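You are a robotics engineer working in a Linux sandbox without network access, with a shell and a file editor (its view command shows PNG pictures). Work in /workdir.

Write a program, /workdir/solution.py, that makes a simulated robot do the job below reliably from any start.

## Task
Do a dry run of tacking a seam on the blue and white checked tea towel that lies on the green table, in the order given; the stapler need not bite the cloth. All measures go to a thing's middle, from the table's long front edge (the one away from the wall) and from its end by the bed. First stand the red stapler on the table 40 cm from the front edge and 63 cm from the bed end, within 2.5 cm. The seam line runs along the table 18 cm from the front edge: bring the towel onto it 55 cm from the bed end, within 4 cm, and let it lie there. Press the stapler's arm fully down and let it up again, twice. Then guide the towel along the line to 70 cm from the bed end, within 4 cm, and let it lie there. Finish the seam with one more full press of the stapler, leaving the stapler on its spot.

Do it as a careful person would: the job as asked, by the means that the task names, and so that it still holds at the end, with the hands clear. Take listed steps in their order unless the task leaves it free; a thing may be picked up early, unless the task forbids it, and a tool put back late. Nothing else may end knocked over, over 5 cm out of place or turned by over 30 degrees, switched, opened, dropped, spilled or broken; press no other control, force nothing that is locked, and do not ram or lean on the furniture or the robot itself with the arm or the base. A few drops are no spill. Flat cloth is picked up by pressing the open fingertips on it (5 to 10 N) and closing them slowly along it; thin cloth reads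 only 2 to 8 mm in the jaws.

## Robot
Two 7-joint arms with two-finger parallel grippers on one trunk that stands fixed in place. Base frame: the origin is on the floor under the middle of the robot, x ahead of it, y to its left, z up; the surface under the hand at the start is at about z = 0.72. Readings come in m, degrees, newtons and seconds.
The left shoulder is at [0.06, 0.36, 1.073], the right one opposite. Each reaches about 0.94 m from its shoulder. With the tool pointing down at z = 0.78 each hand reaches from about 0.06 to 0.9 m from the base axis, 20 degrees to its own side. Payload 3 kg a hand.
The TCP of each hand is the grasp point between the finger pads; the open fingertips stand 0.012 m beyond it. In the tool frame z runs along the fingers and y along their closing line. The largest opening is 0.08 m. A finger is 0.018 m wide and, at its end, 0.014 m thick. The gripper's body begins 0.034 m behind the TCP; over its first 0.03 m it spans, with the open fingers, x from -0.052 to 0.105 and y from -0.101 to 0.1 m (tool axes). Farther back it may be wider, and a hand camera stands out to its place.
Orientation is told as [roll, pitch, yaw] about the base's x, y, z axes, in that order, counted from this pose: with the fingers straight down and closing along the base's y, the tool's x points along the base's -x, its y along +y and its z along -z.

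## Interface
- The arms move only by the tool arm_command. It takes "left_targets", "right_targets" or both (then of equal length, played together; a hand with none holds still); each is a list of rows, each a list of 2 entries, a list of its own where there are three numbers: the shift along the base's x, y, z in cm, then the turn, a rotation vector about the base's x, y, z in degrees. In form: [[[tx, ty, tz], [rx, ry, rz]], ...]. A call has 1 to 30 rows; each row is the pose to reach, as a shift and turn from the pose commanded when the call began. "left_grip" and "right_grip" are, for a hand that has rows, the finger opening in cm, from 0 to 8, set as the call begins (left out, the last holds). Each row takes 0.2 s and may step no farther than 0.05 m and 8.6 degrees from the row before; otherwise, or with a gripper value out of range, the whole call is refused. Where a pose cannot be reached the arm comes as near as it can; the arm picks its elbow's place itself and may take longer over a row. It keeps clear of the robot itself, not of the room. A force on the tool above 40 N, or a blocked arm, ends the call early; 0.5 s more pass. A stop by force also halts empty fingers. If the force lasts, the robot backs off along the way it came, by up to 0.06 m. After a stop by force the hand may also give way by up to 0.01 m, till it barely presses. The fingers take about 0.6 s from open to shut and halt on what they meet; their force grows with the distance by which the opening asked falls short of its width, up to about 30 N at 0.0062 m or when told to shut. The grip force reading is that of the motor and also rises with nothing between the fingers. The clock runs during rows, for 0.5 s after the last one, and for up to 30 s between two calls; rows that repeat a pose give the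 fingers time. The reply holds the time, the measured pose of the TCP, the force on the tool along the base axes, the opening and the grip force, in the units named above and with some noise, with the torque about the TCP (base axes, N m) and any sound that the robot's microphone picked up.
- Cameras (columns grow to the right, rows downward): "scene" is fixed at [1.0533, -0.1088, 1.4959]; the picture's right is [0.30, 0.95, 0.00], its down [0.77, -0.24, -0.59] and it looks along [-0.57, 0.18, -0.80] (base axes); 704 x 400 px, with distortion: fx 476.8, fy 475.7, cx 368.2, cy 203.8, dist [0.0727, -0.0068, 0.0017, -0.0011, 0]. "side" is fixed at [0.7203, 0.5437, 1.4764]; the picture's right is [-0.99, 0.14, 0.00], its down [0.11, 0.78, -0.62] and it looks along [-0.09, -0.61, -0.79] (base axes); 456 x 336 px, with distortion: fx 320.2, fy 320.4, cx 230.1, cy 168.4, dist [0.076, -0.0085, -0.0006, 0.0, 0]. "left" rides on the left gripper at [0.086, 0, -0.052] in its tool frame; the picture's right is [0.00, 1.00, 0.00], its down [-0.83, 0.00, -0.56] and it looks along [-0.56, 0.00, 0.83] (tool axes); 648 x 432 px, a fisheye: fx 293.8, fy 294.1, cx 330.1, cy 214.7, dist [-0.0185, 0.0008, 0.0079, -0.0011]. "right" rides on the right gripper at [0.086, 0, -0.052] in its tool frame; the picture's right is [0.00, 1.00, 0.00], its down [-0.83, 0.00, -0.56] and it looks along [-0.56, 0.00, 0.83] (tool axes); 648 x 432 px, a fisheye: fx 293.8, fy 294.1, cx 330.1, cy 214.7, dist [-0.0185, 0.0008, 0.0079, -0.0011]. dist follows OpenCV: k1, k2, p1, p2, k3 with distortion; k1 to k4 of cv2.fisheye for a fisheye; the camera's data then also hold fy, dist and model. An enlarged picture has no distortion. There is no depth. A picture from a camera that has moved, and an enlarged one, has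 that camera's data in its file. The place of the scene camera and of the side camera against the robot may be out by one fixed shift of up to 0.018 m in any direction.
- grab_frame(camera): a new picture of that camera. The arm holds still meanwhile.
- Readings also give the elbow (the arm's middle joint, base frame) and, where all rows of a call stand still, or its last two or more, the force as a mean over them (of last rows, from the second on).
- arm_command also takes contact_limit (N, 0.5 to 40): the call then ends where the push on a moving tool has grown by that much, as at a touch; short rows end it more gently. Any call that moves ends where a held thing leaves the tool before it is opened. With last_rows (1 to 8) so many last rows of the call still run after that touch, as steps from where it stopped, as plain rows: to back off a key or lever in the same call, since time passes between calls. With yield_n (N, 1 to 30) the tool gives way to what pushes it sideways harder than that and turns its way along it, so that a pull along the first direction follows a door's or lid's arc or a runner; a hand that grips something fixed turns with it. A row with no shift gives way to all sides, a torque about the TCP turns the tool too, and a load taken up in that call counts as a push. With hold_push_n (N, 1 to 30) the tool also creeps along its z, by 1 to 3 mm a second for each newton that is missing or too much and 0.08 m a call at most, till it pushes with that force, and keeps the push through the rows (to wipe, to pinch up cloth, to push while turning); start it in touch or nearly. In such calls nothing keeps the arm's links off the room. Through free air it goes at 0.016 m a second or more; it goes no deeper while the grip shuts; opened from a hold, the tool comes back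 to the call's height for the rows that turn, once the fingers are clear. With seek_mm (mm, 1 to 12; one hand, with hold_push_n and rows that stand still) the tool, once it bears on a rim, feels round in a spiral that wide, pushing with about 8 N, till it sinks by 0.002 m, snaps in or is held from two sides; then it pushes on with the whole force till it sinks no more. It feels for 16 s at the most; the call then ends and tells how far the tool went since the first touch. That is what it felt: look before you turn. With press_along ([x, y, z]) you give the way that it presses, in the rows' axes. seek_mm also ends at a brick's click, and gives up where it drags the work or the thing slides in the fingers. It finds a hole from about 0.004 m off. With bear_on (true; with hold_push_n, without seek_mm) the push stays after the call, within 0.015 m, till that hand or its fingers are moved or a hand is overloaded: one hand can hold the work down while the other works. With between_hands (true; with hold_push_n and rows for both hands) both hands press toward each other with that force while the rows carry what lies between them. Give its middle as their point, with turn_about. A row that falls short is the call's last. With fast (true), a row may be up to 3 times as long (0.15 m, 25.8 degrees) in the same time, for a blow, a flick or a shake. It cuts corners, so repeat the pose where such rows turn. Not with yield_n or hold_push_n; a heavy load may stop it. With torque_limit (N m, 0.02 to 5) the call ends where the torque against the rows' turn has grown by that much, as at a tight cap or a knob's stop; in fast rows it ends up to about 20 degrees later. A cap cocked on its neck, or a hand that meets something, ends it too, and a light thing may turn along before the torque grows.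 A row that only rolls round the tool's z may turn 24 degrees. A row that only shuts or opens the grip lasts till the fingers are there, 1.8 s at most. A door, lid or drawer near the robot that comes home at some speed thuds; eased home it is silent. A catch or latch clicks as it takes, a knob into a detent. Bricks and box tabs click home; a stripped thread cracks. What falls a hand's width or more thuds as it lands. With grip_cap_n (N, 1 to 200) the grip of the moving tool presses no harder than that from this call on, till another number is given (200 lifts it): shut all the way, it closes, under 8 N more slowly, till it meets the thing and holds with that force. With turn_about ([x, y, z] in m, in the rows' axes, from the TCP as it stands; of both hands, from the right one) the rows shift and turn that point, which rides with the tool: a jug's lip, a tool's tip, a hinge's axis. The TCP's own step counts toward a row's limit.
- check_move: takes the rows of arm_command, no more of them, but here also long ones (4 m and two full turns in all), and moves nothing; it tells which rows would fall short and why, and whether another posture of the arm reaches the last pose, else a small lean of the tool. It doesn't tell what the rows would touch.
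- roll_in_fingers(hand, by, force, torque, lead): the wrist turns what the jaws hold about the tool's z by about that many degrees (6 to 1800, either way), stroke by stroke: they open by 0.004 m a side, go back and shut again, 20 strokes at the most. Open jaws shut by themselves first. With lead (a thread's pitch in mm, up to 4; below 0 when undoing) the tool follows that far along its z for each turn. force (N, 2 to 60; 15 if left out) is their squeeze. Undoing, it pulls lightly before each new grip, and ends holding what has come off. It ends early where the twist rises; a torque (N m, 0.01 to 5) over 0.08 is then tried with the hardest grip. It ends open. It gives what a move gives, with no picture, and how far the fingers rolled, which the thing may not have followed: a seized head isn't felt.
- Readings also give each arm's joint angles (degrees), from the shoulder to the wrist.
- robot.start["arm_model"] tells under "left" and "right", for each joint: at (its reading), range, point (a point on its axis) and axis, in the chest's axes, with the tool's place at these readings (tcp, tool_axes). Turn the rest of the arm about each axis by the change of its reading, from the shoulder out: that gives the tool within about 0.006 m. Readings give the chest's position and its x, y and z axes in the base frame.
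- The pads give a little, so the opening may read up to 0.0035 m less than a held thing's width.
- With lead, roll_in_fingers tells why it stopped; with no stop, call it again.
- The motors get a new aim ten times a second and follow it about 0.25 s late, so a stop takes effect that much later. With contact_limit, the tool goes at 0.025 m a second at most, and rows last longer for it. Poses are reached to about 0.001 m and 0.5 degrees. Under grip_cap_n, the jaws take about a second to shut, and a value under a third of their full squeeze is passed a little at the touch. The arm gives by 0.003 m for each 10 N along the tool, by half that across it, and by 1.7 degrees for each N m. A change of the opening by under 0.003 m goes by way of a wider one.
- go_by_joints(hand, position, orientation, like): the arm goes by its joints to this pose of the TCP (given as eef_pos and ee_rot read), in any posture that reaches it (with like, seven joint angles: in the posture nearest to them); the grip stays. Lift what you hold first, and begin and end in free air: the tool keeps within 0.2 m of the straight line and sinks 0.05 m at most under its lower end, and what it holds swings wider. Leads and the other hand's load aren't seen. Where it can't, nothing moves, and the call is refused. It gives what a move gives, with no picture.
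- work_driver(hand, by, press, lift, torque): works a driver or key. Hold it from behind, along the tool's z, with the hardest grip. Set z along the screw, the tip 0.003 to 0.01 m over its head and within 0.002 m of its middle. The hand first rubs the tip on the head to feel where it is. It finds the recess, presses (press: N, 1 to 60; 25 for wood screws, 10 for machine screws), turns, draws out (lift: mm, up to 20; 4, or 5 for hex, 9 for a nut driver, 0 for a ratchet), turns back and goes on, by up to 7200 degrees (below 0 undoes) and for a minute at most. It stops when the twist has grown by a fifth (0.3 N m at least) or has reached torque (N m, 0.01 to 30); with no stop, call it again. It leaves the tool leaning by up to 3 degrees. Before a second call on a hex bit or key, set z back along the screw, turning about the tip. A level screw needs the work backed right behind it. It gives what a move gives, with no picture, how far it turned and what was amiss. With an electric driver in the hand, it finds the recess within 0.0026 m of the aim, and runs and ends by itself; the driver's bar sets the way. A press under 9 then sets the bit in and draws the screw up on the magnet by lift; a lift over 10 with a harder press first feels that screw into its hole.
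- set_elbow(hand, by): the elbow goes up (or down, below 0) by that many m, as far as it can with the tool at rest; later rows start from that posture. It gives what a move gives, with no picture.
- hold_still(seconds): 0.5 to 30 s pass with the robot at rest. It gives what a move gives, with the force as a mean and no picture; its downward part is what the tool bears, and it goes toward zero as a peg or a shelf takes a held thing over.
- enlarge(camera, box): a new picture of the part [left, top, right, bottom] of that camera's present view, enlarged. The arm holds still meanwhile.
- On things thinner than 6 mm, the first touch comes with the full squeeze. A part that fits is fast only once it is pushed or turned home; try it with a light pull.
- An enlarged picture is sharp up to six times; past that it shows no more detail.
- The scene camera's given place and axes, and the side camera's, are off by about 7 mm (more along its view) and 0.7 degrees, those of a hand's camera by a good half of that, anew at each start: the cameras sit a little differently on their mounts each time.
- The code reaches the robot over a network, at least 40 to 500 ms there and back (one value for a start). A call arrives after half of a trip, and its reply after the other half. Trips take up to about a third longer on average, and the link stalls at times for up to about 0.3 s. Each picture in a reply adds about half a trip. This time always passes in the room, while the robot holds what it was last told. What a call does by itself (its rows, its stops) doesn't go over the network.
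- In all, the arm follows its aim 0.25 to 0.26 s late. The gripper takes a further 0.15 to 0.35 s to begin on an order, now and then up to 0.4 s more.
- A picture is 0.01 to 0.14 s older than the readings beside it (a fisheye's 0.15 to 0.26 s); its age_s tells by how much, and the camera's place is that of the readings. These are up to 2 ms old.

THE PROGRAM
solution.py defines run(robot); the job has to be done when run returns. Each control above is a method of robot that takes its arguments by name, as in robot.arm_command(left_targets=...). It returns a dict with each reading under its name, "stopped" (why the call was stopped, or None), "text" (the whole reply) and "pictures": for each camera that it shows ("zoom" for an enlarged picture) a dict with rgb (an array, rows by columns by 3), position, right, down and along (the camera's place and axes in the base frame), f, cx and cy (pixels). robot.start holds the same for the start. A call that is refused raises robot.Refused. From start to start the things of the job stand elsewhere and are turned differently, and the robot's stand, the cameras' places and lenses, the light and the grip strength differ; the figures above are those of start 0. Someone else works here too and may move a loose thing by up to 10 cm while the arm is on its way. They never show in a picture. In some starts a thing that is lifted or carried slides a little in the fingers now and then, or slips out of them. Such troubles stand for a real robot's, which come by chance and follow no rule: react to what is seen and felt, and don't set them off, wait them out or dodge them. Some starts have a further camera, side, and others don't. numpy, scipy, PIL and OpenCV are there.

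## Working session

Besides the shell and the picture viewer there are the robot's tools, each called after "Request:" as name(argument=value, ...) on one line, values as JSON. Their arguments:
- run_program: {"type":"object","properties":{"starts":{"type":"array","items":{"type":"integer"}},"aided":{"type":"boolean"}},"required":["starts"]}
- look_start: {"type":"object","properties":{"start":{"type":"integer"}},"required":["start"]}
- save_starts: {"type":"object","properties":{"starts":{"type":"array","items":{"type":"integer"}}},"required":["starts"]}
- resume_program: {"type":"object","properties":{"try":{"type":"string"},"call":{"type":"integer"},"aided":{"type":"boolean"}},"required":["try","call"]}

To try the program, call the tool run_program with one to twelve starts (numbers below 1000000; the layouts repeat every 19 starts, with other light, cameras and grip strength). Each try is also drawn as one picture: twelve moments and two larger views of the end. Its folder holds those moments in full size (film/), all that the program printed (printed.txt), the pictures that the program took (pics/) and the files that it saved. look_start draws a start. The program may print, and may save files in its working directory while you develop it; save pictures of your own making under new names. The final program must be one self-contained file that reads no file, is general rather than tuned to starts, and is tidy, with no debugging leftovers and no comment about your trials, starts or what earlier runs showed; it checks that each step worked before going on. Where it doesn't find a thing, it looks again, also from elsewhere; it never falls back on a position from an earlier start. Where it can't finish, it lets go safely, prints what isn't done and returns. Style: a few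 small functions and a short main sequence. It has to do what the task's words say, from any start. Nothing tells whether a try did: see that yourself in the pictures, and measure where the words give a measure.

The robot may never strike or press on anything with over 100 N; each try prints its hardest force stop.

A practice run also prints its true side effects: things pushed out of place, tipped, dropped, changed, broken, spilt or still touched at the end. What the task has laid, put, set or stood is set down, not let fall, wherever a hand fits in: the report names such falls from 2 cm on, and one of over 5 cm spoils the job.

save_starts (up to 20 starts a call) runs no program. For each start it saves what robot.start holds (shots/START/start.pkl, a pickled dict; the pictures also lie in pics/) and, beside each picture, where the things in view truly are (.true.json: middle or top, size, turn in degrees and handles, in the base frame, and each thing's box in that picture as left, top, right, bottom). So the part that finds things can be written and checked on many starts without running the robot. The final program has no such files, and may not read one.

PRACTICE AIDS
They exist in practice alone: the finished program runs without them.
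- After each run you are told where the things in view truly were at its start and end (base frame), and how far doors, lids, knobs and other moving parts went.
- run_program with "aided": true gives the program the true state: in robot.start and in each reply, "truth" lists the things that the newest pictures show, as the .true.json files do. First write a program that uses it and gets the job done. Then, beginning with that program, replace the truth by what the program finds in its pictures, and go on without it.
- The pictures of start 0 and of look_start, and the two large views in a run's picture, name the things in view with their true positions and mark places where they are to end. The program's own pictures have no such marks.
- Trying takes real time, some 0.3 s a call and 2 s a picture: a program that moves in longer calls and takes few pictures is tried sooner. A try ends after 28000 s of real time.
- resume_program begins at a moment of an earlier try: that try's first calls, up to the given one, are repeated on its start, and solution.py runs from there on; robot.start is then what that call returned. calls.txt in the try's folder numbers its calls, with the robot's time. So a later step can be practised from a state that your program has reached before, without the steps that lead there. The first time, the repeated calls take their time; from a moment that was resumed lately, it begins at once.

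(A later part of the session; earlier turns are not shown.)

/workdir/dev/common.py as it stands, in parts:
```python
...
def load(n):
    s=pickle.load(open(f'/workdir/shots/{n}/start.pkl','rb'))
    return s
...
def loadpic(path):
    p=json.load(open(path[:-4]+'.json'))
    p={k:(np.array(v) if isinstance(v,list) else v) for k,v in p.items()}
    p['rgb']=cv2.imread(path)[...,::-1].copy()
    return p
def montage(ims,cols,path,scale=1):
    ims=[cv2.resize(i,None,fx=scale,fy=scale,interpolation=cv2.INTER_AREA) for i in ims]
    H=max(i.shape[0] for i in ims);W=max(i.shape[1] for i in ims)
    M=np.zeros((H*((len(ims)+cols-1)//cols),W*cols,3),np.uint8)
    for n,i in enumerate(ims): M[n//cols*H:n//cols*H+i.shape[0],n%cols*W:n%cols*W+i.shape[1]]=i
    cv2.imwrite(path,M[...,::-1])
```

```bash
cd /workdir && cat dev/main.py
```

```text
"""Dry run of tacking a seam: stand the stapler, then slide the towel and press, stop by stop."""
from collections import namedtuple

import cv2
import numpy as np
from numpy.linalg import norm
from scipy.optimize import least_squares
from scipy.spatial.transform import Rotation

# Places on the table: metres from its front edge and from its bed end.
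STAPLER_SPOT = (0.40, 0.63)
CLEARANCE = 0.008  # keeps the towel's far edge off the stapler
FIRST_STOP = (0.18 - CLEARANCE, 0.55)
SECOND_STOP = (0.18 - CLEARANCE, 0.70)
HANDOVER = (0.17, 0.64)

TABLE_Z = 0.72
TRAVEL_Z = TABLE_Z + 0.16
GRIP_Z = TABLE_Z + 0.046
LIFT = 0.03
LEAN = 20  # the fingers lean outward by this many degrees at the stapler, for reach
NOSE = 0.045  # from the stapler's middle to where its arm is pressed

SIDE = {"left": 1, "right": -1}
SHOULDER = {hand: np.array([0.06, 0.36 * side]) for hand, side in SIDE.items()}
SHOULDER_Z = 1.073
ARM_LENGTH = 0.719  # from shoulder to wrist
WRIST = (0.088, 0.207)  # beside the tool's axis, and behind the TCP
CAMERA = [-0.086, 0, 0.052]  # from the TCP, with the fingers straight down

# Cross-sections of the stapler's red cap from nose to hinge: place, half width, bottom, top.
CAP = [(-0.066, 0.007, 0.042, 0.055), (-0.061, 0.015, 0.043, 0.058),
       (-0.035, 0.0165, 0.039, 0.060), (-0.005, 0.017, 0.035, 0.058),
       (0.042, 0.0165, 0.028, 0.050), (0.069, 0.0155, 0.029, 0.041),
       (0.072, 0.006, 0.024, 0.038)]
CAP_POINTS = np.array([(x, side * y, z) for x, half, low, top in CAP for side in (-1, 1)
                       for y, z in ((half, low), (half, top - 0.007), (half / 2, top))])

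# The cells of a view from above, in the base frame.
CELL = 0.002
GRID = np.stack(np.meshgrid(np.arange(0.1, 1.1, CELL), np.arange(-0.9, 1.0, CELL),
                            indexing="ij"), -1)

Stapler = namedtuple("Stapler", "middle heading misfit")  # heading: from nose to hinge
Towel = namedtuple("Towel", "middle heading cells whole")  # heading: of one of its sides


class Failed(Exception):
    """A step that could not be done."""


# ---------------------------------------------------------------- geometry

def unit(degrees):
    return np.array([np.cos(np.radians(degrees)), np.sin(np.radians(degrees))])


def bearing(vector):
    return np.degrees(np.arctan2(vector[1], vector[0]))


def wrap(degrees, period=360):
    return (degrees + period / 2) % period - period / 2


def attitude(yaw, lean=0):
    return Rotation.from_euler("yz", [-lean, yaw], degrees=True)


def outward(hand, point, heading):
    """The heading or its opposite, whichever points away from that hand's shoulder."""
    radial = bearing(point - SHOULDER[hand])
    return radial + wrap(heading - radial, 180)


def slack(hand, point, yaw):
    """How far that arm is from fully stretched when it holds the stapler at a point."""
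    offset = np.append(point - SHOULDER[hand], GRIP_Z - SHOULDER_Z)
    x, y, z = attitude(yaw, LEAN).inv().apply(offset)
    return ARM_LENGTH - np.hypot(np.hypot(x, y) - WRIST[0], z + WRIST[1])


class Table(namedtuple("Table", "corner heading")):
    """The front corner by the bed, and the direction from the front edge to the wall."""

    def at(self, place):
        return self.corner + place[0] * unit(self.heading) + place[1] * unit(self.heading - 90)

    def holds(self, points):
        offsets = points - self.corner
        return (offsets @ unit(self.heading) > -0.08) & (offsets @ unit(self.heading - 90) > 0)


# ---------------------------------------------------------------- seeing

def project(pic, points):
    """Pixels of base-frame points in a hand camera's fisheye picture."""
    x, y, z = ((points - pic["position"]) @ pic[axis] for axis in ("right", "down", "along"))
    radius = np.hypot(x, y) + 1e-9
    angle = np.arctan2(radius, z)
    scale = angle * np.polyval([*pic["dist"][::-1], 1], angle ** 2) / radius
    return np.stack([pic["f"] * x * scale + pic["cx"], pic["fy"] * y * scale + pic["cy"]], -1)


def sight_line(pic, pixel):
    """Rough direction in which a pixel looks."""
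    x, y = (pixel - [pic["cx"], pic["cy"]]) / pic["f"]
    angle = np.hypot(x, y)
    sideways = (x * pic["right"] + y * pic["down"]) * np.sinc(angle / np.pi)
    return sideways + np.cos(angle) * pic["along"]


def tints(pic):
    """Logarithms of red and of blue over green, which shade and exposure hardly change."""
    colour = np.log(cv2.GaussianBlur(pic["rgb"].astype(np.float32), (0, 0), 0.8) + 4)
    return colour[..., 0] - colour[..., 1], colour[..., 2] - colour[..., 1]


def morph(mask, operation, size):
    disc = cv2.getStructuringElement(cv2.MORPH_ELLIPSE, (size, size))
    return cv2.morphologyEx(mask.astype(np.uint8), operation, disc) > 0


def outlines(mask, least_area):
    found = cv2.findContours(mask.astype(np.uint8), cv2.RETR_EXTERNAL, cv2.CHAIN_APPROX_NONE)[0]
    found = sorted(found, key=cv2.contourArea, reverse=True)
    return [outline[:, 0] for outline in found if cv2.contourArea(outline) > least_area]


def top_view(pic):
    """The tints on the table's plane, and the cells that are seen clear of the fingers."""
    pixels = project(pic, np.insert(GRID, 2, TABLE_Z, axis=2))
    u, v = pixels.astype(np.float32).transpose(2, 0, 1)
    seen = (np.hypot(u - pic["cx"], v - pic["cy"]) < pic["f"]) & (v < pic["cy"] + 0.2 * pic["f"])
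    seen &= (v > 1) & (u > 1) & (u < pic["rgb"].shape[1] - 2)
    red, blue = (cv2.remap(tint, u, v, cv2.INTER_LINEAR) for tint in tints(pic))
    return red, blue, seen


def checked_cells(red, blue, seen):
    """The cells of blue cloth, with the white stripes filled in."""
    squares = seen & (blue - red > 0.6) & (blue > 0.25)
    return morph(morph(squares, cv2.MORPH_CLOSE, 17), cv2.MORPH_OPEN, 9)


def strongest_edge(image, valid, about):
    """A point and the normal's bearing of the line across which the image rises most."""
    rise = np.dstack(np.gradient(cv2.GaussianBlur(image, (0, 0), 2)))[valid]
    points = GRID[valid]
    lines = []
    for normal in about + np.arange(-25, 25, 0.5) + 0.25:
        strips = np.round(points @ unit(normal) / CELL).astype(int)
        totals = np.bincount(strips - strips.min(), rise @ unit(normal))
        totals = np.convolve(totals, [0.25, 0.5, 0.25], "same")
        lines.append((totals.max(), normal, (totals.argmax() + strips.min()) * CELL))
    _, normal, offset = max(lines)
    on_line = abs(points @ unit(normal) - offset) < CELL
    weights = np.maximum(rise[on_line] @ unit(normal), 1e-9)
    return np.average(points[on_line], 0, weights), normal


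def see_edges(pic):
    """The table's front edge and its bed end: floor and bed are both redder than its top."""
    red, blue, seen = top_view(pic)
    valid = morph(seen & ~checked_cells(red, blue, seen), cv2.MORPH_ERODE, 11)
    green = np.clip(np.percentile(red[valid], 20) - red, -0.08, 0).astype(np.float32)
    return strongest_edge(green, valid, 0), strongest_edge(green, valid, -90)


def table_through(front, end, heading):
    return Table(end + ((front - end) @ unit(heading)) * unit(heading), heading)


def see_towel(pic, table):
    red, blue, seen = top_view(pic)
    found = outlines(checked_cells(red, blue, seen & table.holds(GRID)), 0.01 / CELL ** 2)
    if not found:
        return None
    cells = cv2.fillPoly(np.zeros(seen.shape, np.uint8), found[:1], 1) > 0
    whole = seen[morph(cells, cv2.MORPH_DILATE, 11)].all()
    return Towel(GRID[cells].mean(0), -cv2.minAreaRect(found[0])[2], cells, whole)


def towel_unmoved(pic, towel):
    """Whether the cloth near the camera still lies where it was seen before."""
    red, blue, seen = top_view(pic)
    differs = checked_cells(red, blue, seen) ^ towel.cells
    near = seen & (norm(GRID - pic["position"][:2], axis=2) < 0.25)
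    return not morph(differs & near, cv2.MORPH_ERODE, 13).any()


def fit_stapler(pic, outline):
    """The standing pose at which the red cap best explains an outline."""
    directions = unit(np.arange(0, 360, 15))
    extent = (outline @ directions).max(0) + 0.5
    sight = sight_line(pic, outline.mean(0))
    distance = (GRIP_Z - pic["position"][2]) / min(sight[2], -0.1)
    guess = (pic["position"] + distance * sight)[:2]

    def misfit(pose):
        x, y, turn, rise = pose
        cap = Rotation.from_euler("z", turn).apply(CAP_POINTS) + [x, y, TABLE_Z + rise]
        gaps = (project(pic, cap) @ directions).max(0) - extent
        return np.append(gaps * distance / pic["f"], 0.5 * rise)

    fits = [least_squares(misfit, [*guess, turn, 0], x_scale=[1, 1, 15, 1], max_nfev=20)
            for turn in np.radians(np.arange(0, 360, 60))]
    best = min(fits, key=lambda fit: fit.cost)
    return Stapler(best.x[:2], wrap(np.degrees(best.x[2])), np.sqrt(np.mean(best.fun ** 2)))


def see_stapler(pic, table):
    red, blue = tints(pic)
    cap = morph((red > 0.55) & (blue > -0.45), cv2.MORPH_OPEN, 5)
    fits = [fit_stapler(pic, outline) for outline in outlines(cap, 150)[:8]]
    fits = [fit for fit in fits if fit.misfit < 0.0026 and table.holds(fit.middle)]
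    return min(fits, key=lambda fit: fit.misfit, default=None)


# ---------------------------------------------------------------- moving

class Arms:
    """Straight moves of one hand at a time, the other one being parked."""

    def __init__(self, robot):
        self.robot = robot
        self.now = robot.start
        self.hand = "left"

    def read(self, name):
        return np.array(self.now[f"{self.hand}_{name}"])

    def way_to(self, position, turn):
        """The shift (cm) and the rotation vector (degrees) from the present pose to another."""
        present = Rotation.from_euler("xyz", self.read("ee_rot"), degrees=True)
        change = np.zeros(3) if turn is None else (turn * present.inv()).as_rotvec(degrees=True)
        return np.array([100 * (position - self.read("eef_pos")), change])

    def command(self, rows, grip=None, **options):
        if grip is not None:
            options[f"{self.hand}_grip"] = grip
        self.now = self.robot.arm_command(**{f"{self.hand}_targets": rows.tolist()}, **options)

    def move(self, position, turn=None, step=0.04, **options):
        """Go straight to a pose; False if something ended the move early."""
        while True:
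            way = self.way_to(position, turn)
            count = int(max(norm(way[0]) / (100 * step), norm(way[1]) / 8)) + 1
            self.command(np.linspace(way / count, way, count)[:30], **options)
            if self.now["stopped"] or count <= 30:
                return not self.now["stopped"]

    def rise(self, height, **options):
        return self.move(self.read("eef_pos") + [0, 0, height], **options)

    def dwell(self, rows, **options):
        self.command(np.zeros((rows, 2, 3)), **options)

    def travel(self, position, turn):
        """Go to a pose with open fingers, passing above the things on the table."""
        start, route = self.read("eef_pos"), [(position, turn)]
        if norm((position - start)[:2]) > 0.08:
            route = [([*point[:2], TRAVEL_Z], pose) for point, pose in ((start, None), *route)
                     if point[2] < TRAVEL_Z] + route
        for point, pose in route:
            if not self.move(point, pose, grip=8):
                raise Failed(f"the {self.hand} arm was stopped on its way")

    def park(self):
        self.travel([0.40, 0.5 * SIDE[self.hand], 1.08], attitude(0))

    def use(self, hand):
        if hand != self.hand:
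            self.park()
            self.hand = hand

    def look(self):
        return self.robot.grab_frame(camera=self.hand)["pictures"][self.hand]

    def look_from(self, point, height, lean=-10):
        """A picture from that height above a point of the table's plane."""
        self.use("left" if point[1] > -0.15 else "right")
        turn = attitude(0, lean)
        self.travel([*point, TABLE_Z + height] - turn.apply(CAMERA), turn)
        return self.look()

    def holding(self):
        return 0.02 < self.read("opening") < 0.05

    def let_go(self):
        """Set down what the hand holds, open the fingers and draw them up."""
        if self.holding():
            depth = self.read("eef_pos")[2] - GRIP_Z + 0.008
            self.rise(-depth, step=0.002, contact_limit=3)
        self.dwell(2, grip=8)
        self.rise(0.05, step=0.02)


# ---------------------------------------------------------------- the table

def measure_table(arms):
    """Find the table from high up, then measure each edge from right above it."""
    for viewpoint in ((0.30, 0.45), (0.24, 0.62), (0.38, 0.28)):
        (front, heading), (end, _) = see_edges(arms.look_from(viewpoint, 0.45))
        rough = table_through(front, end, heading)
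        (near, _), (end, _) = see_edges(arms.look_from(rough.at((0, 0.03)), 0.28))
        (front, _), _ = see_edges(arms.look_from(rough.at((0, STAPLER_SPOT[1])), 0.28))
        table = table_through(front, end, bearing(front - near) + 90)
        if norm(table.corner - rough.corner) < 0.03 and abs(table.heading - rough.heading) < 3:
            return table
    raise Failed("the table's edges were not found")


# ---------------------------------------------------------------- the stapler

def search_stapler(arms, table):
    for place in ((-0.03, 0.88), (-0.03, 0.55), (0.15, 0.70), (0.05, 1.08), (0.12, 0.35)):
        stapler = see_stapler(arms.look_from(table.at(place), 0.42, lean=-3), table)
        if stapler:
            return stapler
    raise Failed("no standing stapler was seen")


def placing_yaws(table):
    """For each hand that reaches the spot, a yaw that keeps the stapler out of the towel's way."""
    spot, yaws = table.at(STAPLER_SPOT), {}
    for hand, side in SIDE.items():
        for turn in (85, 78, 70):
            if slack(hand, spot, table.heading - side * turn) > 0.018:
                yaws[hand] = table.heading - side * turn
                break
    return yaws


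def choose_hand(stapler, yaws):
    """A hand that reaches the stapler; best one that reaches its spot too and faces its nose."""
    middle, heading, _ = stapler

    def drawbacks(hand):
        return (SIDE[hand] * middle[1] < -0.14,
                slack(hand, middle, outward(hand, middle, heading)) < 0.005,
                hand not in yaws,
                abs(wrap(heading - bearing(middle - SHOULDER[hand]))))

    return min(SIDE, key=drawbacks)


def hover_over_stapler(arms, table, stapler):
    """Line the open hand up just above the stapler and see it from there; None if it is gone."""
    for _ in range(3):
        yaw = outward(arms.hand, stapler.middle, stapler.heading)
        arms.travel([*(stapler.middle - 0.02 * unit(yaw)), GRIP_Z + 0.055], attitude(yaw, LEAN))
        expected, stapler = stapler, see_stapler(arms.look(), table)
        if not stapler or norm(stapler.middle - expected.middle) > 0.05:
            return None
        if norm(stapler.middle - expected.middle) < 0.02 and abs(wrap(stapler.heading - yaw, 180)) < 10:
            return stapler
    return None


def carry_stapler(arms, stapler, target, target_yaw):
    """Take the stapler by the sides of its cap to a target; gives where it should now stand."""
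    yaw = outward(arms.hand, stapler.middle, stapler.heading)
    if arms.move([*stapler.middle, GRIP_Z], attitude(yaw, LEAN), step=0.005, contact_limit=4):
        arms.dwell(4, grip=0)
    if arms.holding() and arms.rise(LIFT, step=0.01) and arms.holding():
        arms.move([*target, GRIP_Z + LIFT], attitude(target_yaw, LEAN), step=0.02)
        heading = stapler.heading + arms.read("ee_rot")[2] - yaw
        stapler = Stapler(arms.read("eef_pos")[:2], heading, 0)
    arms.let_go()
    return stapler


def stand_stapler(arms, table, stapler=None, within=0.012):
    """See that the stapler stands on its spot, and end with a hand hovering over it."""
    spot, yaws = table.at(STAPLER_SPOT), placing_yaws(table)
    for _ in range(10):
        stapler = stapler or search_stapler(arms, table)
        arms.use(choose_hand(stapler, yaws))
        stapler = hover_over_stapler(arms, table, stapler)
        if stapler and norm(stapler.middle - spot) < within:
            return stapler
        if stapler and arms.hand in yaws:
            stapler = carry_stapler(arms, stapler, spot, yaws[arms.hand])
        elif stapler:
            stapler = carry_stapler(arms, stapler, table.at(HANDOVER), table.heading)
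    raise Failed("the stapler does not stand on its spot")


def press_stapler(arms, stapler):
    """Push the nose down to its hard stop with shut fingers, and let it up again."""
    nose = stapler.middle - NOSE * unit(stapler.heading)
    above = [*nose, TABLE_Z + 0.088]
    arms.move(above, attitude(outward(arms.hand, nose, stapler.heading), 12), step=0.01, grip=0)
    arms.dwell(2)
    arms.rise(-0.028, step=0.002, contact_limit=2)
    top = arms.read("eef_pos")[2]
    arms.dwell(14, hold_push_n=15, press_along=[*(-0.25 * unit(stapler.heading)), -1])
    stroke, force = top - arms.read("eef_pos")[2], arms.read("ft_force")[2]
    arms.move(above, step=0.005)
    if not (0.008 < stroke < 0.024 and force > 10):
        raise Failed("the stapler's arm did not go fully down")


# ---------------------------------------------------------------- the towel

def find_towel(arms, table, near):
    """See the whole towel from above, looking first near a place and then along the table."""
    for place in (near, (0.2, 0.3), (0.2, 0.6), (0.2, 0.95)):
        middle = table.at(place)
        for height in (0.42, 0.46, 0.5):
            towel = see_towel(arms.look_from(middle - [0.2 * height, 0], height), table)
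            if not towel:
                break
            if towel.whole and norm(towel.middle - middle) < 0.12:
                return towel
            middle = towel.middle
    raise Failed("the towel was not seen")


def slide_towel(arms, table, towel, goal):
    """Draw the towel to a goal, flat and square, under fingertips set near its leading edge."""
    direction = bearing(goal - towel.middle)
    skew = wrap(towel.heading - table.heading, 90)
    start, end = towel.middle + 0.08 * unit(direction), goal + 0.08 * unit(direction - skew)
    yaw = wrap(direction + 45 * SIDE[arms.hand], 180) - 45 * SIDE[arms.hand]
    arms.travel([*start, TABLE_Z + 0.06], attitude(yaw))
    if not towel_unmoved(arms.look(), towel):
        return
    arms.rise(-0.052, step=0.003, contact_limit=3)
    if arms.read("eef_pos")[2] < TABLE_Z + 0.035:
        arms.dwell(3, hold_push_n=6)
        arms.move([*end, arms.read("eef_pos")[2]], attitude(yaw - skew), step=0.013, hold_push_n=6)
    arms.rise(0.04, step=0.015)


def lay_towel(arms, table, stop, near, within=0.015):
    """See that the towel lies at a stop of the seam line."""
    for _ in range(6):
        towel = find_towel(arms, table, near)
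        if norm(towel.middle - table.at(stop)) < within:
            return towel
        slide_towel(arms, table, towel, table.at(stop))
        near = stop
    raise Failed("the towel does not lie at its stop")


# ---------------------------------------------------------------- the job

def tack(arms, table, stapler, towel, stop, presses):
    """Press the stapler, once it and the towel are both seen to be in their places still."""
    stapler = stand_stapler(arms, table, stapler, within=0.016)
    if not towel_unmoved(arms.look(), towel):
        lay_towel(arms, table, stop, near=stop, within=0.022)
        stapler = stand_stapler(arms, table, stapler, within=0.016)
    for _ in range(presses):
        press_stapler(arms, stapler)
        stapler = stand_stapler(arms, table, stapler, within=0.016)
    return stapler


def run(robot):
    arms = Arms(robot)
    to_do = ["stand the stapler on its spot", "bring the towel onto the seam line", "press twice",
             "guide the towel along the line", "press once more", "check the result"]
    try:
        arms.hand = "right"
        table = measure_table(arms)
        stapler = stand_stapler(arms, table)
        to_do.pop(0)
        for stop, presses in ((FIRST_STOP, 2), (SECOND_STOP, 1)):
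            towel = lay_towel(arms, table, stop, near=FIRST_STOP)
            to_do.pop(0)
            stapler = tack(arms, table, stapler, towel, stop, presses)
            to_do.pop(0)
        lay_towel(arms, table, SECOND_STOP, near=SECOND_STOP, within=0.028)
        arms.park()
    except (Failed, robot.Refused) as trouble:
        print(f"Stopped: {trouble}. Not done: {'; '.join(to_do)}.")
        arms.let_go()
```

```bash
cd /workdir && cat dev/log.py dev/show.sh dev/summ.py; ls runs | tail -15
```

```text
# ---- development logging
import time as _time
_LOG=open('log.txt','w')
def _p(*a): print(*a,file=_LOG,flush=True)
def _fmt(v):
    if isinstance(v,Towel): return f'Towel({v.middle.round(4)},{v.heading:.1f},{v.cells.sum()*CELL**2:.4f},{v.whole})'
    if isinstance(v,Stapler): return f'Stapler({v.middle.round(4)},{v.heading:.1f},{v.misfit*1000:.1f})'
    if isinstance(v,Table): return f'Table({v.corner.round(4)},{v.heading:.2f}) spot {v.at(STAPLER_SPOT).round(4)}'
    return repr(v)
def _wrap(name):
    f=globals()[name]
    def g(*a,**k):
        if name in('carry_stapler','press_stapler','slide_towel'): _p('>>',name)
        r=f(*a,**k); _p('==',name,_fmt(r)); return r
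    globals()[name]=g
for _n in 'measure_table see_stapler see_towel towel_unmoved placing_yaws choose_hand carry_stapler press_stapler slide_towel'.split():
    if _n in globals(): _wrap(_n)
class _R:
    def __init__(s,r): s.r=r; s.start=r.start; s.Refused=r.Refused
    def __getattr__(s,n): return getattr(s.r,n)
    def arm_command(s,**k):
        n=s.r.arm_command(**k); h='left' if 'left_targets' in k else 'right'
        o={a:b for a,b in k.items() if 'targets' not in a and a!='press_along'}
        x=[l for l in n['text'].split('\n') if not l.startswith(('left_','right_','chest','t:','left joints','right joints','stopped'))]
        _p(f"t={n['t']:.1f} {h[0]} n={len(k[h+'_targets'])} {o} p={n[h+'_eef_pos']} r={n[h+'_ee_rot']} F={n[h+'_ft_force']} o={n[h+'_opening']} g={n[h+'_grasp_force']}",(n['stopped'] or '')[:90],x or '')
        return n
    def grab_frame(s,**k):
        r=s.r.grab_frame(**k)
        T=[f"{t['name']} {t['centre']} {t.get('yaw','')} {t.get('tilt','')}" for t in r.get('truth',[]) if t['name'] in('stapler','tea towel')]
        _p('   pic',k['camera'],*T); return r
_run=run
def run(robot): _run(_R(robot))
#!/bin/bash
sed -e "s/{'left_grip': 8} //; s/{'right_grip': 8} //; s/stopped in row/ST/; s/([a-z]* hand): the force on the tool changed.*//; s/, /,/g; s/ g=[0-9.]*//; s/np.float64//g; s/'contact_limit'/cl/; s/'hold_push_n'/hp/" $1/log.txt | cut -c1-220
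import sys,re,glob; sys.path.insert(0,'/workdir/dev')
from common import *
np.set_printoptions(precision=0,suppress=True)
for d in sorted(glob.glob(f'/workdir/runs/{sys.argv[1]}_start*'),key=lambda d:int(d.split('start')[1])):
    n=int(d.split('start')[1]); T=truth(n%19); t=np.array(T['green table']['top'][:2])
    gs,g1,g2=t+[.035,-.018],t+[-.185,.062],t+[-.1855,-.088]
    L=open(d+'/log.txt').read().split('\n'); ev=[]; S=W=None; k=0; hand=''; act=False; worst=0
    for l in L:
        if l.startswith('t='): hand=l.split()[1]; tt=l.split()[0]
        if l.startswith('   pic'):
            for nm in ('stapler','tea towel'):
                m=re.search(nm+r' \[([^\]]*)\]',l)
                if m:
                    v=np.array(eval(m[1]))[:2]; old=S if nm=='stapler' else W
                    if old is not None and np.linalg.norm(v-old)>0.006 and act!=nm: ev.append(f'MOVED-{nm}{(v-old)*1000}')
                    if nm=='stapler': S=v
                    else: W=v
                    if act==nm: act=False
        if l.startswith('>> carry'): ev.append('carry-'+hand); act='stapler'
        if l.startswith('>> slide'): ev.append('slide'); act='tea towel'
        if l.startswith('== see_towel Towel'): Wm=np.array([float(x) for x in re.search(r'\[([^\]]*)\]',l)[1].split()])
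        if l.startswith('>> press'):
            k+=1
            if k!=2: ev.append(f'(S{(S-gs)*1000} W{(W-(g1 if k<3 else g2))*1000})' if S is not None else f'(Wseen{(Wm-(g1 if k<3 else g2))*1000})')
        if "hold_push_n': 1" in l:
            p=eval(re.search(r'p=(\[[^\]]*\])',l)[1]); F=eval(re.search(r'F=(\[[^\]]*\])',l)[1]); ev.append(f'press-{hand}:{p[2]:.4f}/{F[2]:.0f}N')
        if re.match('== (see_.*None|towel_unmoved False)',l): ev.append(l[3:])
        if 'stopped' in l and 'changed by as much' not in l: ev.append('STOP:'+l.split('stopped')[1][:80])
        if 'heard' in l and "hold_push_n': 1" not in l: ev.append(l[l.index('heard'):])
    print(n,n%19,tt,' '.join(ev),open(d+'/printed.txt').read()[:200])
007_start16
008_start0
009_start0
010_start1
010_start10
010_start11
010_start12
010_start13
010_start15
010_start16
010_start17
010_start2
010_start3
010_start6
010_start7
```

```bash
cd /workdir && dev/show.sh runs/010_start16 | sed -n 12,62p
```

```text
   pic right stapler [0.435,-0.455,0.736] 0.0 0 tea towel [0.56,0.392,0.723]  
== see_stapler Stapler([ 0.4353 -0.4595],0.2,1.1)
== choose_hand 'right'
t=20.9 r n=9 p=[0.4154,-0.4606,0.8798] r=[0.4,-19.7,0.7] F=[-0.5,0.1,0.7] o=0.08  
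t=22.6 r n=2 p=[0.4156,-0.4592,0.82] r=[-0.1,-20.2,0.2] F=[-0.9,-0.2,0.3] o=0.08  
   pic right stapler [0.435,-0.455,0.736] 0.0 0 tea towel [0.56,0.392,0.723]  
== see_stapler Stapler([ 0.4387 -0.4572],-0.6,0.7)
>> carry_stapler
t=26.0 r n=12 {cl: 4} p=[0.4387,-0.4574,0.7663] r=[0.0,-20.0,-1.0] F=[0.2,-0.6,0.4] o=0.08  
t=28.1 r n=4 {'right_grip': 0} p=[0.4388,-0.4572,0.7665] r=[0.0,-19.9,-0.9] F=[1.0,0.6,1.4] o=0.0358  
t=29.5 r n=4 {} p=[0.4386,-0.4582,0.796] r=[0.0,-19.9,-1.0] F=[0.6,-0.3,-1.5] o=0.0358  
t=34.5 r n=30 {} p=[0.6142,-0.1671,0.7958] r=[0.2,-20.3,42.4] F=[-0.3,0.1,-2.0] o=0.0358  ['right hand out of reach,approached as far as the arm can: row 18 (row 18: joint 1,6 at its end (1 is at the shoulder); short by 
t=35.3 r n=14 {} p=[0.6156,-0.1639,0.7963] r=[0.2,-20.9,43.2] F=[-0.2,-0.1,-1.5] o=0.0358  ['right hand out of reach,approached as far as the arm can: row 1 (row 1: joint 1,6 at its end (1 is at the shoulder); short by 0
t=39.7 r n=20 {cl: 3} p=[0.6168,-0.1634,0.766] r=[0.1,-20.7,43.3] F=[0.8,1.4,-0.5] o=0.0358 ST 18 
t=41.1 r n=2 p=[0.6168,-0.1636,0.7661] r=[0.0,-20.5,43.3] F=[-0.2,-0.2,0.2] o=0.0796  
t=43.1 r n=3 {} p=[0.6165,-0.1639,0.8152] r=[0.1,-21.2,43.1] F=[0.4,0.0,0.1] o=0.0796  
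== carry_stapler Stapler([ 0.6156 -0.1639],43.2,0.0)
== choose_hand 'right'
t=44.1 r n=1 p=[0.602,-0.1772,0.8217] r=[-0.1,-19.6,43.2] F=[-0.9,0.6,-0.9] o=0.0796  
   pic right stapler [0.613,-0.165,0.736] 44.0 0 tea towel [0.56,0.392,0.723]  
== see_stapler Stapler([ 0.6169 -0.162 ],44.1,0.9)
>> carry_stapler
t=47.4 r n=12 {cl: 4} p=[0.6154,-0.1628,0.7654] r=[0.2,-20.5,44.2] F=[0.4,-0.2,-0.5] o=0.0796  
t=49.9 r n=4 {'right_grip': 0} p=[0.6154,-0.1629,0.7656] r=[0.2,-20.5,44.2] F=[0.5,0.2,0.7] o=0.0353  
t=51.5 r n=4 {} p=[0.6145,-0.1638,0.795] r=[0.2,-20.5,44.2] F=[0.9,0.0,-2.0] o=0.0353  
t=53.1 r n=14 {} p=[0.614,-0.1645,0.7954] r=[0.2,-20.5,44.2] F=[0.5,-0.4,-2.7] o=0.0353  ['right hand out of reach,approached as far as the arm can: row 1 (row 1: joint 1,6 at its end (1 is at the shoulder); short by 0.0
t=57.1 r n=19 {cl: 3} p=[0.6143,-0.1635,0.7659] r=[0.2,-20.4,44.2] F=[-0.5,0.6,-2.1] o=0.0353 ST 17 
t=58.8 r n=2 p=[0.6142,-0.1636,0.7658] r=[0.3,-20.7,44.2] F=[-0.6,-0.7,1.3] o=0.0796  
t=60.0 r n=3 {} p=[0.6133,-0.1645,0.8149] r=[0.0,-20.8,44.2] F=[0.1,-0.4,-0.2] o=0.0796  
== carry_stapler Stapler([ 0.614  -0.1645],44.2,0.0)
== choose_hand 'right'
t=60.9 r n=1 p=[0.5997,-0.1775,0.821] r=[0.1,-19.8,44.1] F=[0.4,0.3,0.2] o=0.0796  
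   pic right stapler [0.612,-0.166,0.736] 44.0 0 tea towel [0.56,0.392,0.723]  
== see_stapler Stapler([ 0.6166 -0.1641],44.3,1.0)
>> carry_stapler
t=64.9 r n=12 {cl: 4} p=[0.6172,-0.1638,0.7664] r=[-0.2,-20.4,44.2] F=[0.0,0.4,0.0] o=0.0796  
t=67.2 r n=4 {'right_grip': 0} p=[0.6169,-0.1645,0.7666] r=[-0.1,-20.4,44.2] F=[0.6,-0.9,0.1] o=0.0356  
t=68.7 r n=4 {} p=[0.6163,-0.1648,0.7961] r=[-0.1,-20.4,44.2] F=[0.9,-0.8,-3.5] o=0.0356  
t=70.2 r n=14 {} p=[0.616,-0.166,0.797] r=[-0.1,-20.4,44.2] F=[-0.3,0.2,-2.4] o=0.0356  ['right hand out of reach,approached as far as the arm can: row 1 (row 1: joint 1,6 at its end (1 is at the shoulder); short by 0.02
t=74.3 r n=20 {cl: 3} p=[0.6152,-0.1657,0.7667] r=[0.1,-20.7,44.1] F=[0.6,0.8,-0.8] o=0.0356 ST 17 
t=76.2 r n=2 p=[0.6154,-0.1657,0.7666] r=[0.0,-20.5,44.1] F=[0.0,-0.4,-0.2] o=0.0798  
t=77.5 r n=3 {} p=[0.6157,-0.1662,0.816] r=[0.0,-21.1,44.1] F=[0.2,-0.8,0.4] o=0.0798  
== carry_stapler Stapler([ 0.616 -0.166],44.2,0.0)
== choose_hand 'right'
t=78.3 r n=1 p=[0.6015,-0.1803,0.8219] r=[0.0,-19.7,44.4] F=[0.0,-1.9,0.1] o=0.0798  
   pic right stapler [0.612,-0.169,0.736] 44.0 0 tea towel [0.56,0.392,0.723]  
== see_stapler Stapler([ 0.6163 -0.1667],44.5,0.8)
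>> carry_stapler
t=81.6 r n=12 {cl: 4} p=[0.6164,-0.1671,0.7657] r=[-0.2,-20.2,44.5] F=[0.0,-0.2,-0.6] o=0.0798  
t=83.7 r n=4 {'right_grip': 0} p=[0.6162,-0.167,0.7658] r=[-0.2,-20.2,44.5] F=[0.2,0.2,0.0] o=0.0355  
t=85.2 r n=4 {} p=[0.6148,-0.1668,0.7956] r=[-0.1,-20.2,44.5] F=[-0.2,0.5,-2.1] o=0.0355  
```

```bash
cd /workdir && dev/show.sh runs/010_start3 | tail -22; cat runs/010_start3/printed.txt | head -20
```

```text
t=74.7 l n=19 {hp: 6} p=[0.5709,0.1201,0.7357] r=[0.1,0.3,-97.5] F=[0.3,1.2,5.0] o=0.0799  
t=76.0 l n=3 {} p=[0.5709,0.1196,0.7733] r=[0.1,0.2,-97.6] F=[0.7,0.4,0.4] o=0.0799  
== slide_towel None
t=79.3 l n=13 p=[0.5718,0.2009,1.075] r=[-0.4,9.6,0.1] F=[-0.4,0.8,-0.2] o=0.0799  
   pic left stapler [0.807,0.133,0.736] -85.0 0 tea towel [0.576,0.205,0.723]  
== see_towel Towel([0.5794 0.1995],-90.0,0.0696,True)
== placing_yaws {'left': (-84.94566747716033)}
== choose_hand 'left'
t=82.5 l n=11 p=[0.8102,0.1415,0.8796] r=[0.3,-19.6,-84.1] F=[0.1,-0.2,-0.1] o=0.0799  
t=83.5 l n=2 p=[0.8082,0.1435,0.821] r=[-0.1,-20.3,-83.4] F=[-0.1,-1.1,-0.1] o=0.0799  
   pic left stapler [0.807,0.133,0.736] -85.0 0 tea towel [0.576,0.205,0.723]  
== see_stapler Stapler([0.8101 0.1213],-83.8,1.6)
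   pic left stapler [0.807,0.133,0.736] -85.0 0 tea towel [0.576,0.205,0.723]  
== towel_unmoved True
>> press_stapler
t=86.0 l n=3 {'left_grip': 0} p=[0.8053,0.1665,0.8082] r=[0.3,-12.0,-83.9] F=[0.7,-0.2,1.0] o=0.0  
t=87.0 l n=2 {} p=[0.8054,0.1665,0.8082] r=[0.3,-12.0,-83.8] F=[0.0,0.1,-0.5] o=0.0  
t=90.7 l n=15 {cl: 2} p=[0.8042,0.1651,0.7789] r=[0.2,-12.0,-83.9] F=[0.8,0.6,0.6] o=0.0  
t=94.2 l n=14 {hp: 15} p=[0.803,0.177,0.7338] r=[0.2,-12.0,-83.9] F=[-7.7,-2.8,14.6] o=0.0  
t=98.1 l n=16 {} p=[0.8053,0.1679,0.7992] r=[0.2,-11.9,-83.8] F=[-0.4,0.2,0.0] o=0.0  
t=100.0 l n=2 p=[0.8054,0.1681,0.7992] r=[0.3,-12.0,-83.8] F=[-0.4,-0.3,0.0] o=0.0801  
t=101.3 l n=3 {} p=[0.8051,0.1681,0.85] r=[0.3,-11.9,-83.8] F=[-0.2,0.4,0.2] o=0.0801  
Stopped: the stapler's arm did not go fully down. Not done: press twice; guide the towel along the line; press once more; check the result.
```

```bash
cd /workdir && dev/show.sh runs/010_start3 | grep -v "^t=" | head -50; ls runs/010_start3/pics; grep -m2 "out of reach" runs/010_start16/log.txt | cut -c100-900; grep -m3 "placing_yaws\|measure_table" runs/010_start16/log.txt
```

```text
   pic left stapler [0.487,0.014,0.736] 0.0 0 tea towel [0.61,0.442,0.723]  
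   pic left stapler [0.487,0.014,0.736] 0.0 0 tea towel [0.61,0.442,0.723]  
   pic left stapler [0.487,0.014,0.736] 0.0 0 tea towel [0.61,0.442,0.723]  
== measure_table Table([0.4088 0.7489],0.05) spot [0.8094 0.1193]
== placing_yaws {'left': (-84.94566747716033)}
   pic left stapler [0.487,0.014,0.736] 0.0 0 tea towel [0.61,0.442,0.723]  
== see_stapler Stapler([0.4868 0.0051],3.0,1.3)
== choose_hand 'left'
   pic left stapler [0.487,0.014,0.736] 0.0 0 tea towel [0.61,0.442,0.723]  
== see_stapler Stapler([0.4818 0.0127],1.3,2.2)
>> carry_stapler
== carry_stapler Stapler([0.8097 0.1183],-84.9,0.0)
== choose_hand 'left'
   pic left stapler [0.81,0.113,0.736] -86.0 0 tea towel [0.61,0.442,0.723]  
== see_stapler Stapler([0.8145 0.0996],-84.1,1.8)
>> carry_stapler
== carry_stapler Stapler([0.8082 0.1182],-84.5,0.0)
== choose_hand 'left'
   pic left stapler [0.807,0.133,0.736] -85.0 0 tea towel [0.61,0.442,0.723]  
== see_stapler Stapler([0.8105 0.1233],-83.5,1.2)
   pic left stapler [0.807,0.133,0.736] -85.0 0 tea towel [0.61,0.442,0.723]  
== see_towel Towel([0.6121 0.431 ],-89.6,0.0693,True)
   pic left stapler [0.807,0.133,0.736] -85.0 0 tea towel [0.61,0.442,0.723]  
== see_towel Towel([0.6132 0.4378],-89.6,0.0698,True)
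>> slide_towel
   pic left stapler [0.807,0.133,0.736] -85.0 0 tea towel [0.61,0.442,0.723]  
== towel_unmoved True
== slide_towel None
   pic left stapler [0.807,0.133,0.736] -85.0 0 tea towel [0.576,0.205,0.723]  
== see_towel Towel([0.5794 0.1995],-90.0,0.0696,True)
== placing_yaws {'left': (-84.94566747716033)}
== choose_hand 'left'
   pic left stapler [0.807,0.133,0.736] -85.0 0 tea towel [0.576,0.205,0.723]  
== see_stapler Stapler([0.8101 0.1213],-83.8,1.6)
   pic left stapler [0.807,0.133,0.736] -85.0 0 tea towel [0.576,0.205,0.723]  
== towel_unmoved True
>> press_stapler
000_left.json
000_left.png
000_right.json
000_right.png
000_scene.json
000_scene.png
000_side.json
000_side.png
004_left.json
004_left.png
006_left.json
006_left.png
009_left.json
009_left.png
011_left.json
011_left.png
015_left.json
015_left.png
027_left.json
027_left.png
038_left.json
038_left.png
042_left.json
042_left.png
045_left.json
045_left.png
047_left.json
047_left.png
055_left.json
055_left.png
059_left.json
059_left.png
060_left.json
060_left.png
.5  ['right hand out of reach, approached as far as the arm can: row 18 (row 18: joint 1, 6 at its end (1 is at the shoulder); short by 0.02 m and 2.0 degrees)']
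5.3  ['right hand out of reach, approached as far as the arm can: row 1 (row 1: joint 1, 6 at its end (1 is at the shoulder); short by 0.016 m and 2.0 degrees)']
== measure_table Table([0.36   0.6999],0.01) spot [0.7601 0.07  ]
== placing_yaws {'left': np.float64(-84.99122116264653), 'right': np.float64(78.00877883735347)}
```

```bash
cd /workdir && cat dev/common.py; python3 -c "
import pickle
s=pickle.load(open('shots/0/start.pkl','rb'))
import pprint; pprint.pprint(s['arm_model']); print(s.keys())"
```

```text
import pickle, json, glob, numpy as np, cv2
def load(n):
    s=pickle.load(open(f'/workdir/shots/{n}/start.pkl','rb'))
    return s
def truth(n):
    T={}
    for f in glob.glob(f'/workdir/shots/{n}/pics/*.true.json'):
        d=json.load(open(f))
        if isinstance(d,dict): d=d.get('things',d)
        for t in d:
            T.setdefault(t['name'],t)
    return T
def project(pic, P):
    d=np.asarray(P,float)-np.asarray(pic['position'])
    x,y,z=d@np.asarray(pic['right']),d@np.asarray(pic['down']),d@np.asarray(pic['along'])
    k=pic.get('dist')
    if pic.get('model')=='fisheye':
        r=np.hypot(x,y)+1e-12; t=np.arctan2(r,z)
        s=t*(1+k[0]*t**2+k[1]*t**4+k[2]*t**6+k[3]*t**8)/r
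        a,b=x*s,y*s
    else:
        z=np.maximum(z,1e-3); a,b=x/z,y/z
        if k is not None:
            r2=np.minimum(a*a+b*b,3); g=1+k[0]*r2+k[1]*r2**2+k[4]*r2**3
            a,b=a*g+2*k[2]*a*b+k[3]*(r2+2*a*a), b*g+k[2]*(r2+2*b*b)+2*k[3]*a*b
    return np.stack([pic['f']*a+pic['cx'],pic.get('fy',pic['f'])*b+pic['cy']],-1)
def ortho(pic,x0=0.25,x1=1.2,y0=-0.7,y1=0.85,z=0.72,res=0.002):
    X,Y=np.meshgrid(np.arange(x0,x1,res),np.arange(y0,y1,res),indexing='ij')
    uv=project(pic,np.stack([X,Y,np.full_like(X,z)],-1)).astype(np.float32)
    return cv2.remap(pic['rgb'],uv[...,0],uv[...,1],cv2.INTER_LINEAR)
def loadpic(path):
    p=json.load(open(path[:-4]+'.json'))
    p={k:(np.array(v) if isinstance(v,list) else v) for k,v in p.items()}
    p['rgb']=cv2.imread(path)[...,::-1].copy()
    return p
def montage(ims,cols,path,scale=1):
    ims=[cv2.resize(i,None,fx=scale,fy=scale,interpolation=cv2.INTER_AREA) for i in ims]
    H=max(i.shape[0] for i in ims);W=max(i.shape[1] for i in ims)
    M=np.zeros((H*((len(ims)+cols-1)//cols),W*cols,3),np.uint8)
    for n,i in enumerate(ims): M[n//cols*H:n//cols*H+i.shape[0],n%cols*W:n%cols*W+i.shape[1]]=i
    cv2.imwrite(path,M[...,::-1])
{'left': {'at': [13.1, -7.6, 5.69, 141.63, 1.05, 45.93, 18.0],
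          'axis': [[0.0, 0.0, -1.0],
                   [0.2266, 0.974, 0.0],
                   [0.1287, -0.03, -0.9912],
                   [0.3213, 0.9469, 0.0131],
                   [-0.6833, 0.2222, 0.6955],
                   [0.3092, 0.951, 0.0],
                   [0.0, 0.0, 1.0]],
          'point': [[0.06, 0.36, 0.0],
                    [0.06, 0.36, 0.0],
                    [0.0193, 0.3695, 0.3132],
                    [0.0967, 0.3431, 0.3241],
                    [0.4132, 0.2385, 0.1163],
                    [0.4132, 0.2385, 0.1163],
                    [0.4969, 0.2113, 0.0093]],
          'range': [[-164.0, 164.0],
                    [-99.0, 99.0],
                    [-164.0, 164.0],
                    [6.0, 174.0],
                    [-164.0, 164.0],
                    [-33.0, 179.0],
                    [-209.0, 119.0]],
          'slides': [False, False, False, False, False, False, False],
          'tcp': [0.4969, 0.2113, -0.0907],
          'tool_axes': [[-1.0, 0.0002, 0.0],
                        [0.0002, 1.0, 0.0],
                        [0.0, 0.0, -1.0]]},
 'right': {'at': [5.57, -1.37, 4.36, 134.32, 0.14, 47.05, 9.84],
           'axis': [[0.0, 0.0, 1.0],
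                    [-0.097, 0.9953, 0.0],
                    [-0.0238, -0.0023, 0.9997],
                    [-0.1724, 0.985, -0.0018],
                    [0.7212, 0.1249, -0.6814],
                    [-0.1707, 0.9853, 0.0],
                    [0.0, 0.0, -1.0]],
           'point': [[0.06, -0.36, 0.0],
                     [0.06, -0.36, 0.0],
                     [0.0525, -0.3607, 0.3159],
                     [0.1337, -0.3465, 0.3179],
                     [0.466, -0.2887, 0.1166],
                     [0.466, -0.2887, 0.1166],
                     [0.5527, -0.2737, 0.0096]],
           'range': [[-164.0, 164.0],
                     [-99.0, 99.0],
                     [-164.0, 164.0],
                     [6.0, 174.0],
                     [-164.0, 164.0],
                     [-33.0, 179.0],
                     [-209.0, 119.0]],
           'slides': [False, False, False, False, False, False, False],
           'tcp': [0.5527, -0.2737, -0.0904],
           'tool_axes': [[-1.0, 0.0002, 0.0],
                         [0.0002, 1.0, 0.0],
                         [0.0, 0.0, -1.0]]}}
dict_keys(['stopped', 'text', 't', 'left_eef_pos', 'left_ee_rot', 'left_ft_force', 'left_ft_torque', 'left_opening', 'left_grasp_force', 'left_joint angles', 'left_elbow', 'right_eef_pos', 'right_ee_rot', 'right_ft_force', 'right_ft_torque', 'right_opening', 'right_grasp_force', 'right_joint angles', 'right_elbow', 'chest position', 'chest axes', 'pictures', 'arm_model'])
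```

```bash
cd /workdir && sed -n 1,24p runs/010_start16/calls.txt | cut -c1-160; dev/show.sh runs/010_start16 | sed -n 1,12p; grep -c "out of reach" runs/010_start*/log.txt; python3 -c "
import sys; sys.path.insert(0,'dev')
from common import *
ims=[loadpic(f'runs/010_start3/pics/{n}.png')['rgb'] for n in ('015_left','027_left','059_left')]+[loadpic(sorted(glob.glob('runs/010_start16/pics/0[1-9]*_right.png'))[2])['rgb']]
montage(ims,2,'/tmp/m.png')"
```

```text
1 1.8 s arm_command
2 4.3 s arm_command
3 4.4 s grab_frame
4 7.1 s arm_command
5 7.2 s grab_frame
6 12.0 s arm_command
7 12.1 s grab_frame
8 15.4 s arm_command
9 17.9 s arm_command
10 18.1 s grab_frame
11 20.9 s arm_command
12 22.6 s arm_command
13 22.8 s grab_frame
14 26.0 s arm_command
15 28.1 s arm_command
16 29.5 s arm_command
17 34.5 s arm_command
18 35.3 s arm_command
19 39.7 s arm_command
20 41.1 s arm_command
21 43.1 s arm_command
22 44.1 s arm_command
23 44.2 s grab_frame
24 47.4 s arm_command
t=1.8 r n=6 p=[0.3998,-0.4998,1.0794] r=[0.2,-0.1,0.0] F=[0.2,0.2,-0.3] o=0.08  
t=4.3 l n=9 p=[0.3751,0.4496,1.1042] r=[-0.4,9.7,-0.3] F=[0.2,-0.4,1.0] o=0.08  
   pic left stapler [0.435,-0.455,0.736] 0.0 0 tea towel [0.56,0.392,0.723]  
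t=7.1 l n=8 p=[0.4345,0.6698,0.9344] r=[0.2,10.4,0.3] F=[0.2,0.4,0.0] o=0.08  
   pic left stapler [0.435,-0.455,0.736] 0.0 0 tea towel [0.56,0.392,0.723]  
t=12.0 l n=16 p=[0.4318,0.0686,0.9339] r=[0.1,10.0,-0.1] F=[0.5,0.0,0.5] o=0.08  
   pic left stapler [0.435,-0.455,0.736] 0.0 0 tea towel [0.56,0.392,0.723]  
== measure_table Table([0.36   0.6999],0.01) spot [0.7601 0.07  ]
== placing_yaws {'left': (-84.99122116264653),'right': (78.00877883735347)}
t=15.4 l n=12 p=[0.3999,0.5006,1.0789] r=[-0.3,0.1,0.1] F=[0.5,-0.7,0.2] o=0.08  
t=17.9 r n=9 p=[0.4134,-0.1793,1.0849] r=[-0.3,2.8,-0.2] F=[0.0,-0.7,0.7] o=0.08  
   pic right stapler [0.435,-0.455,0.736] 0.0 0 tea towel [0.56,0.392,0.723]  
runs/010_start1/log.txt:0
runs/010_start10/log.txt:0
runs/010_start11/log.txt:0
runs/010_start12/log.txt:0
runs/010_start13/log.txt:0
runs/010_start15/log.txt:0
runs/010_start16/log.txt:12
runs/010_start17/log.txt:0
runs/010_start2/log.txt:0
runs/010_start3/log.txt:0
runs/010_start6/log.txt:0
runs/010_start7/log.txt:0
```

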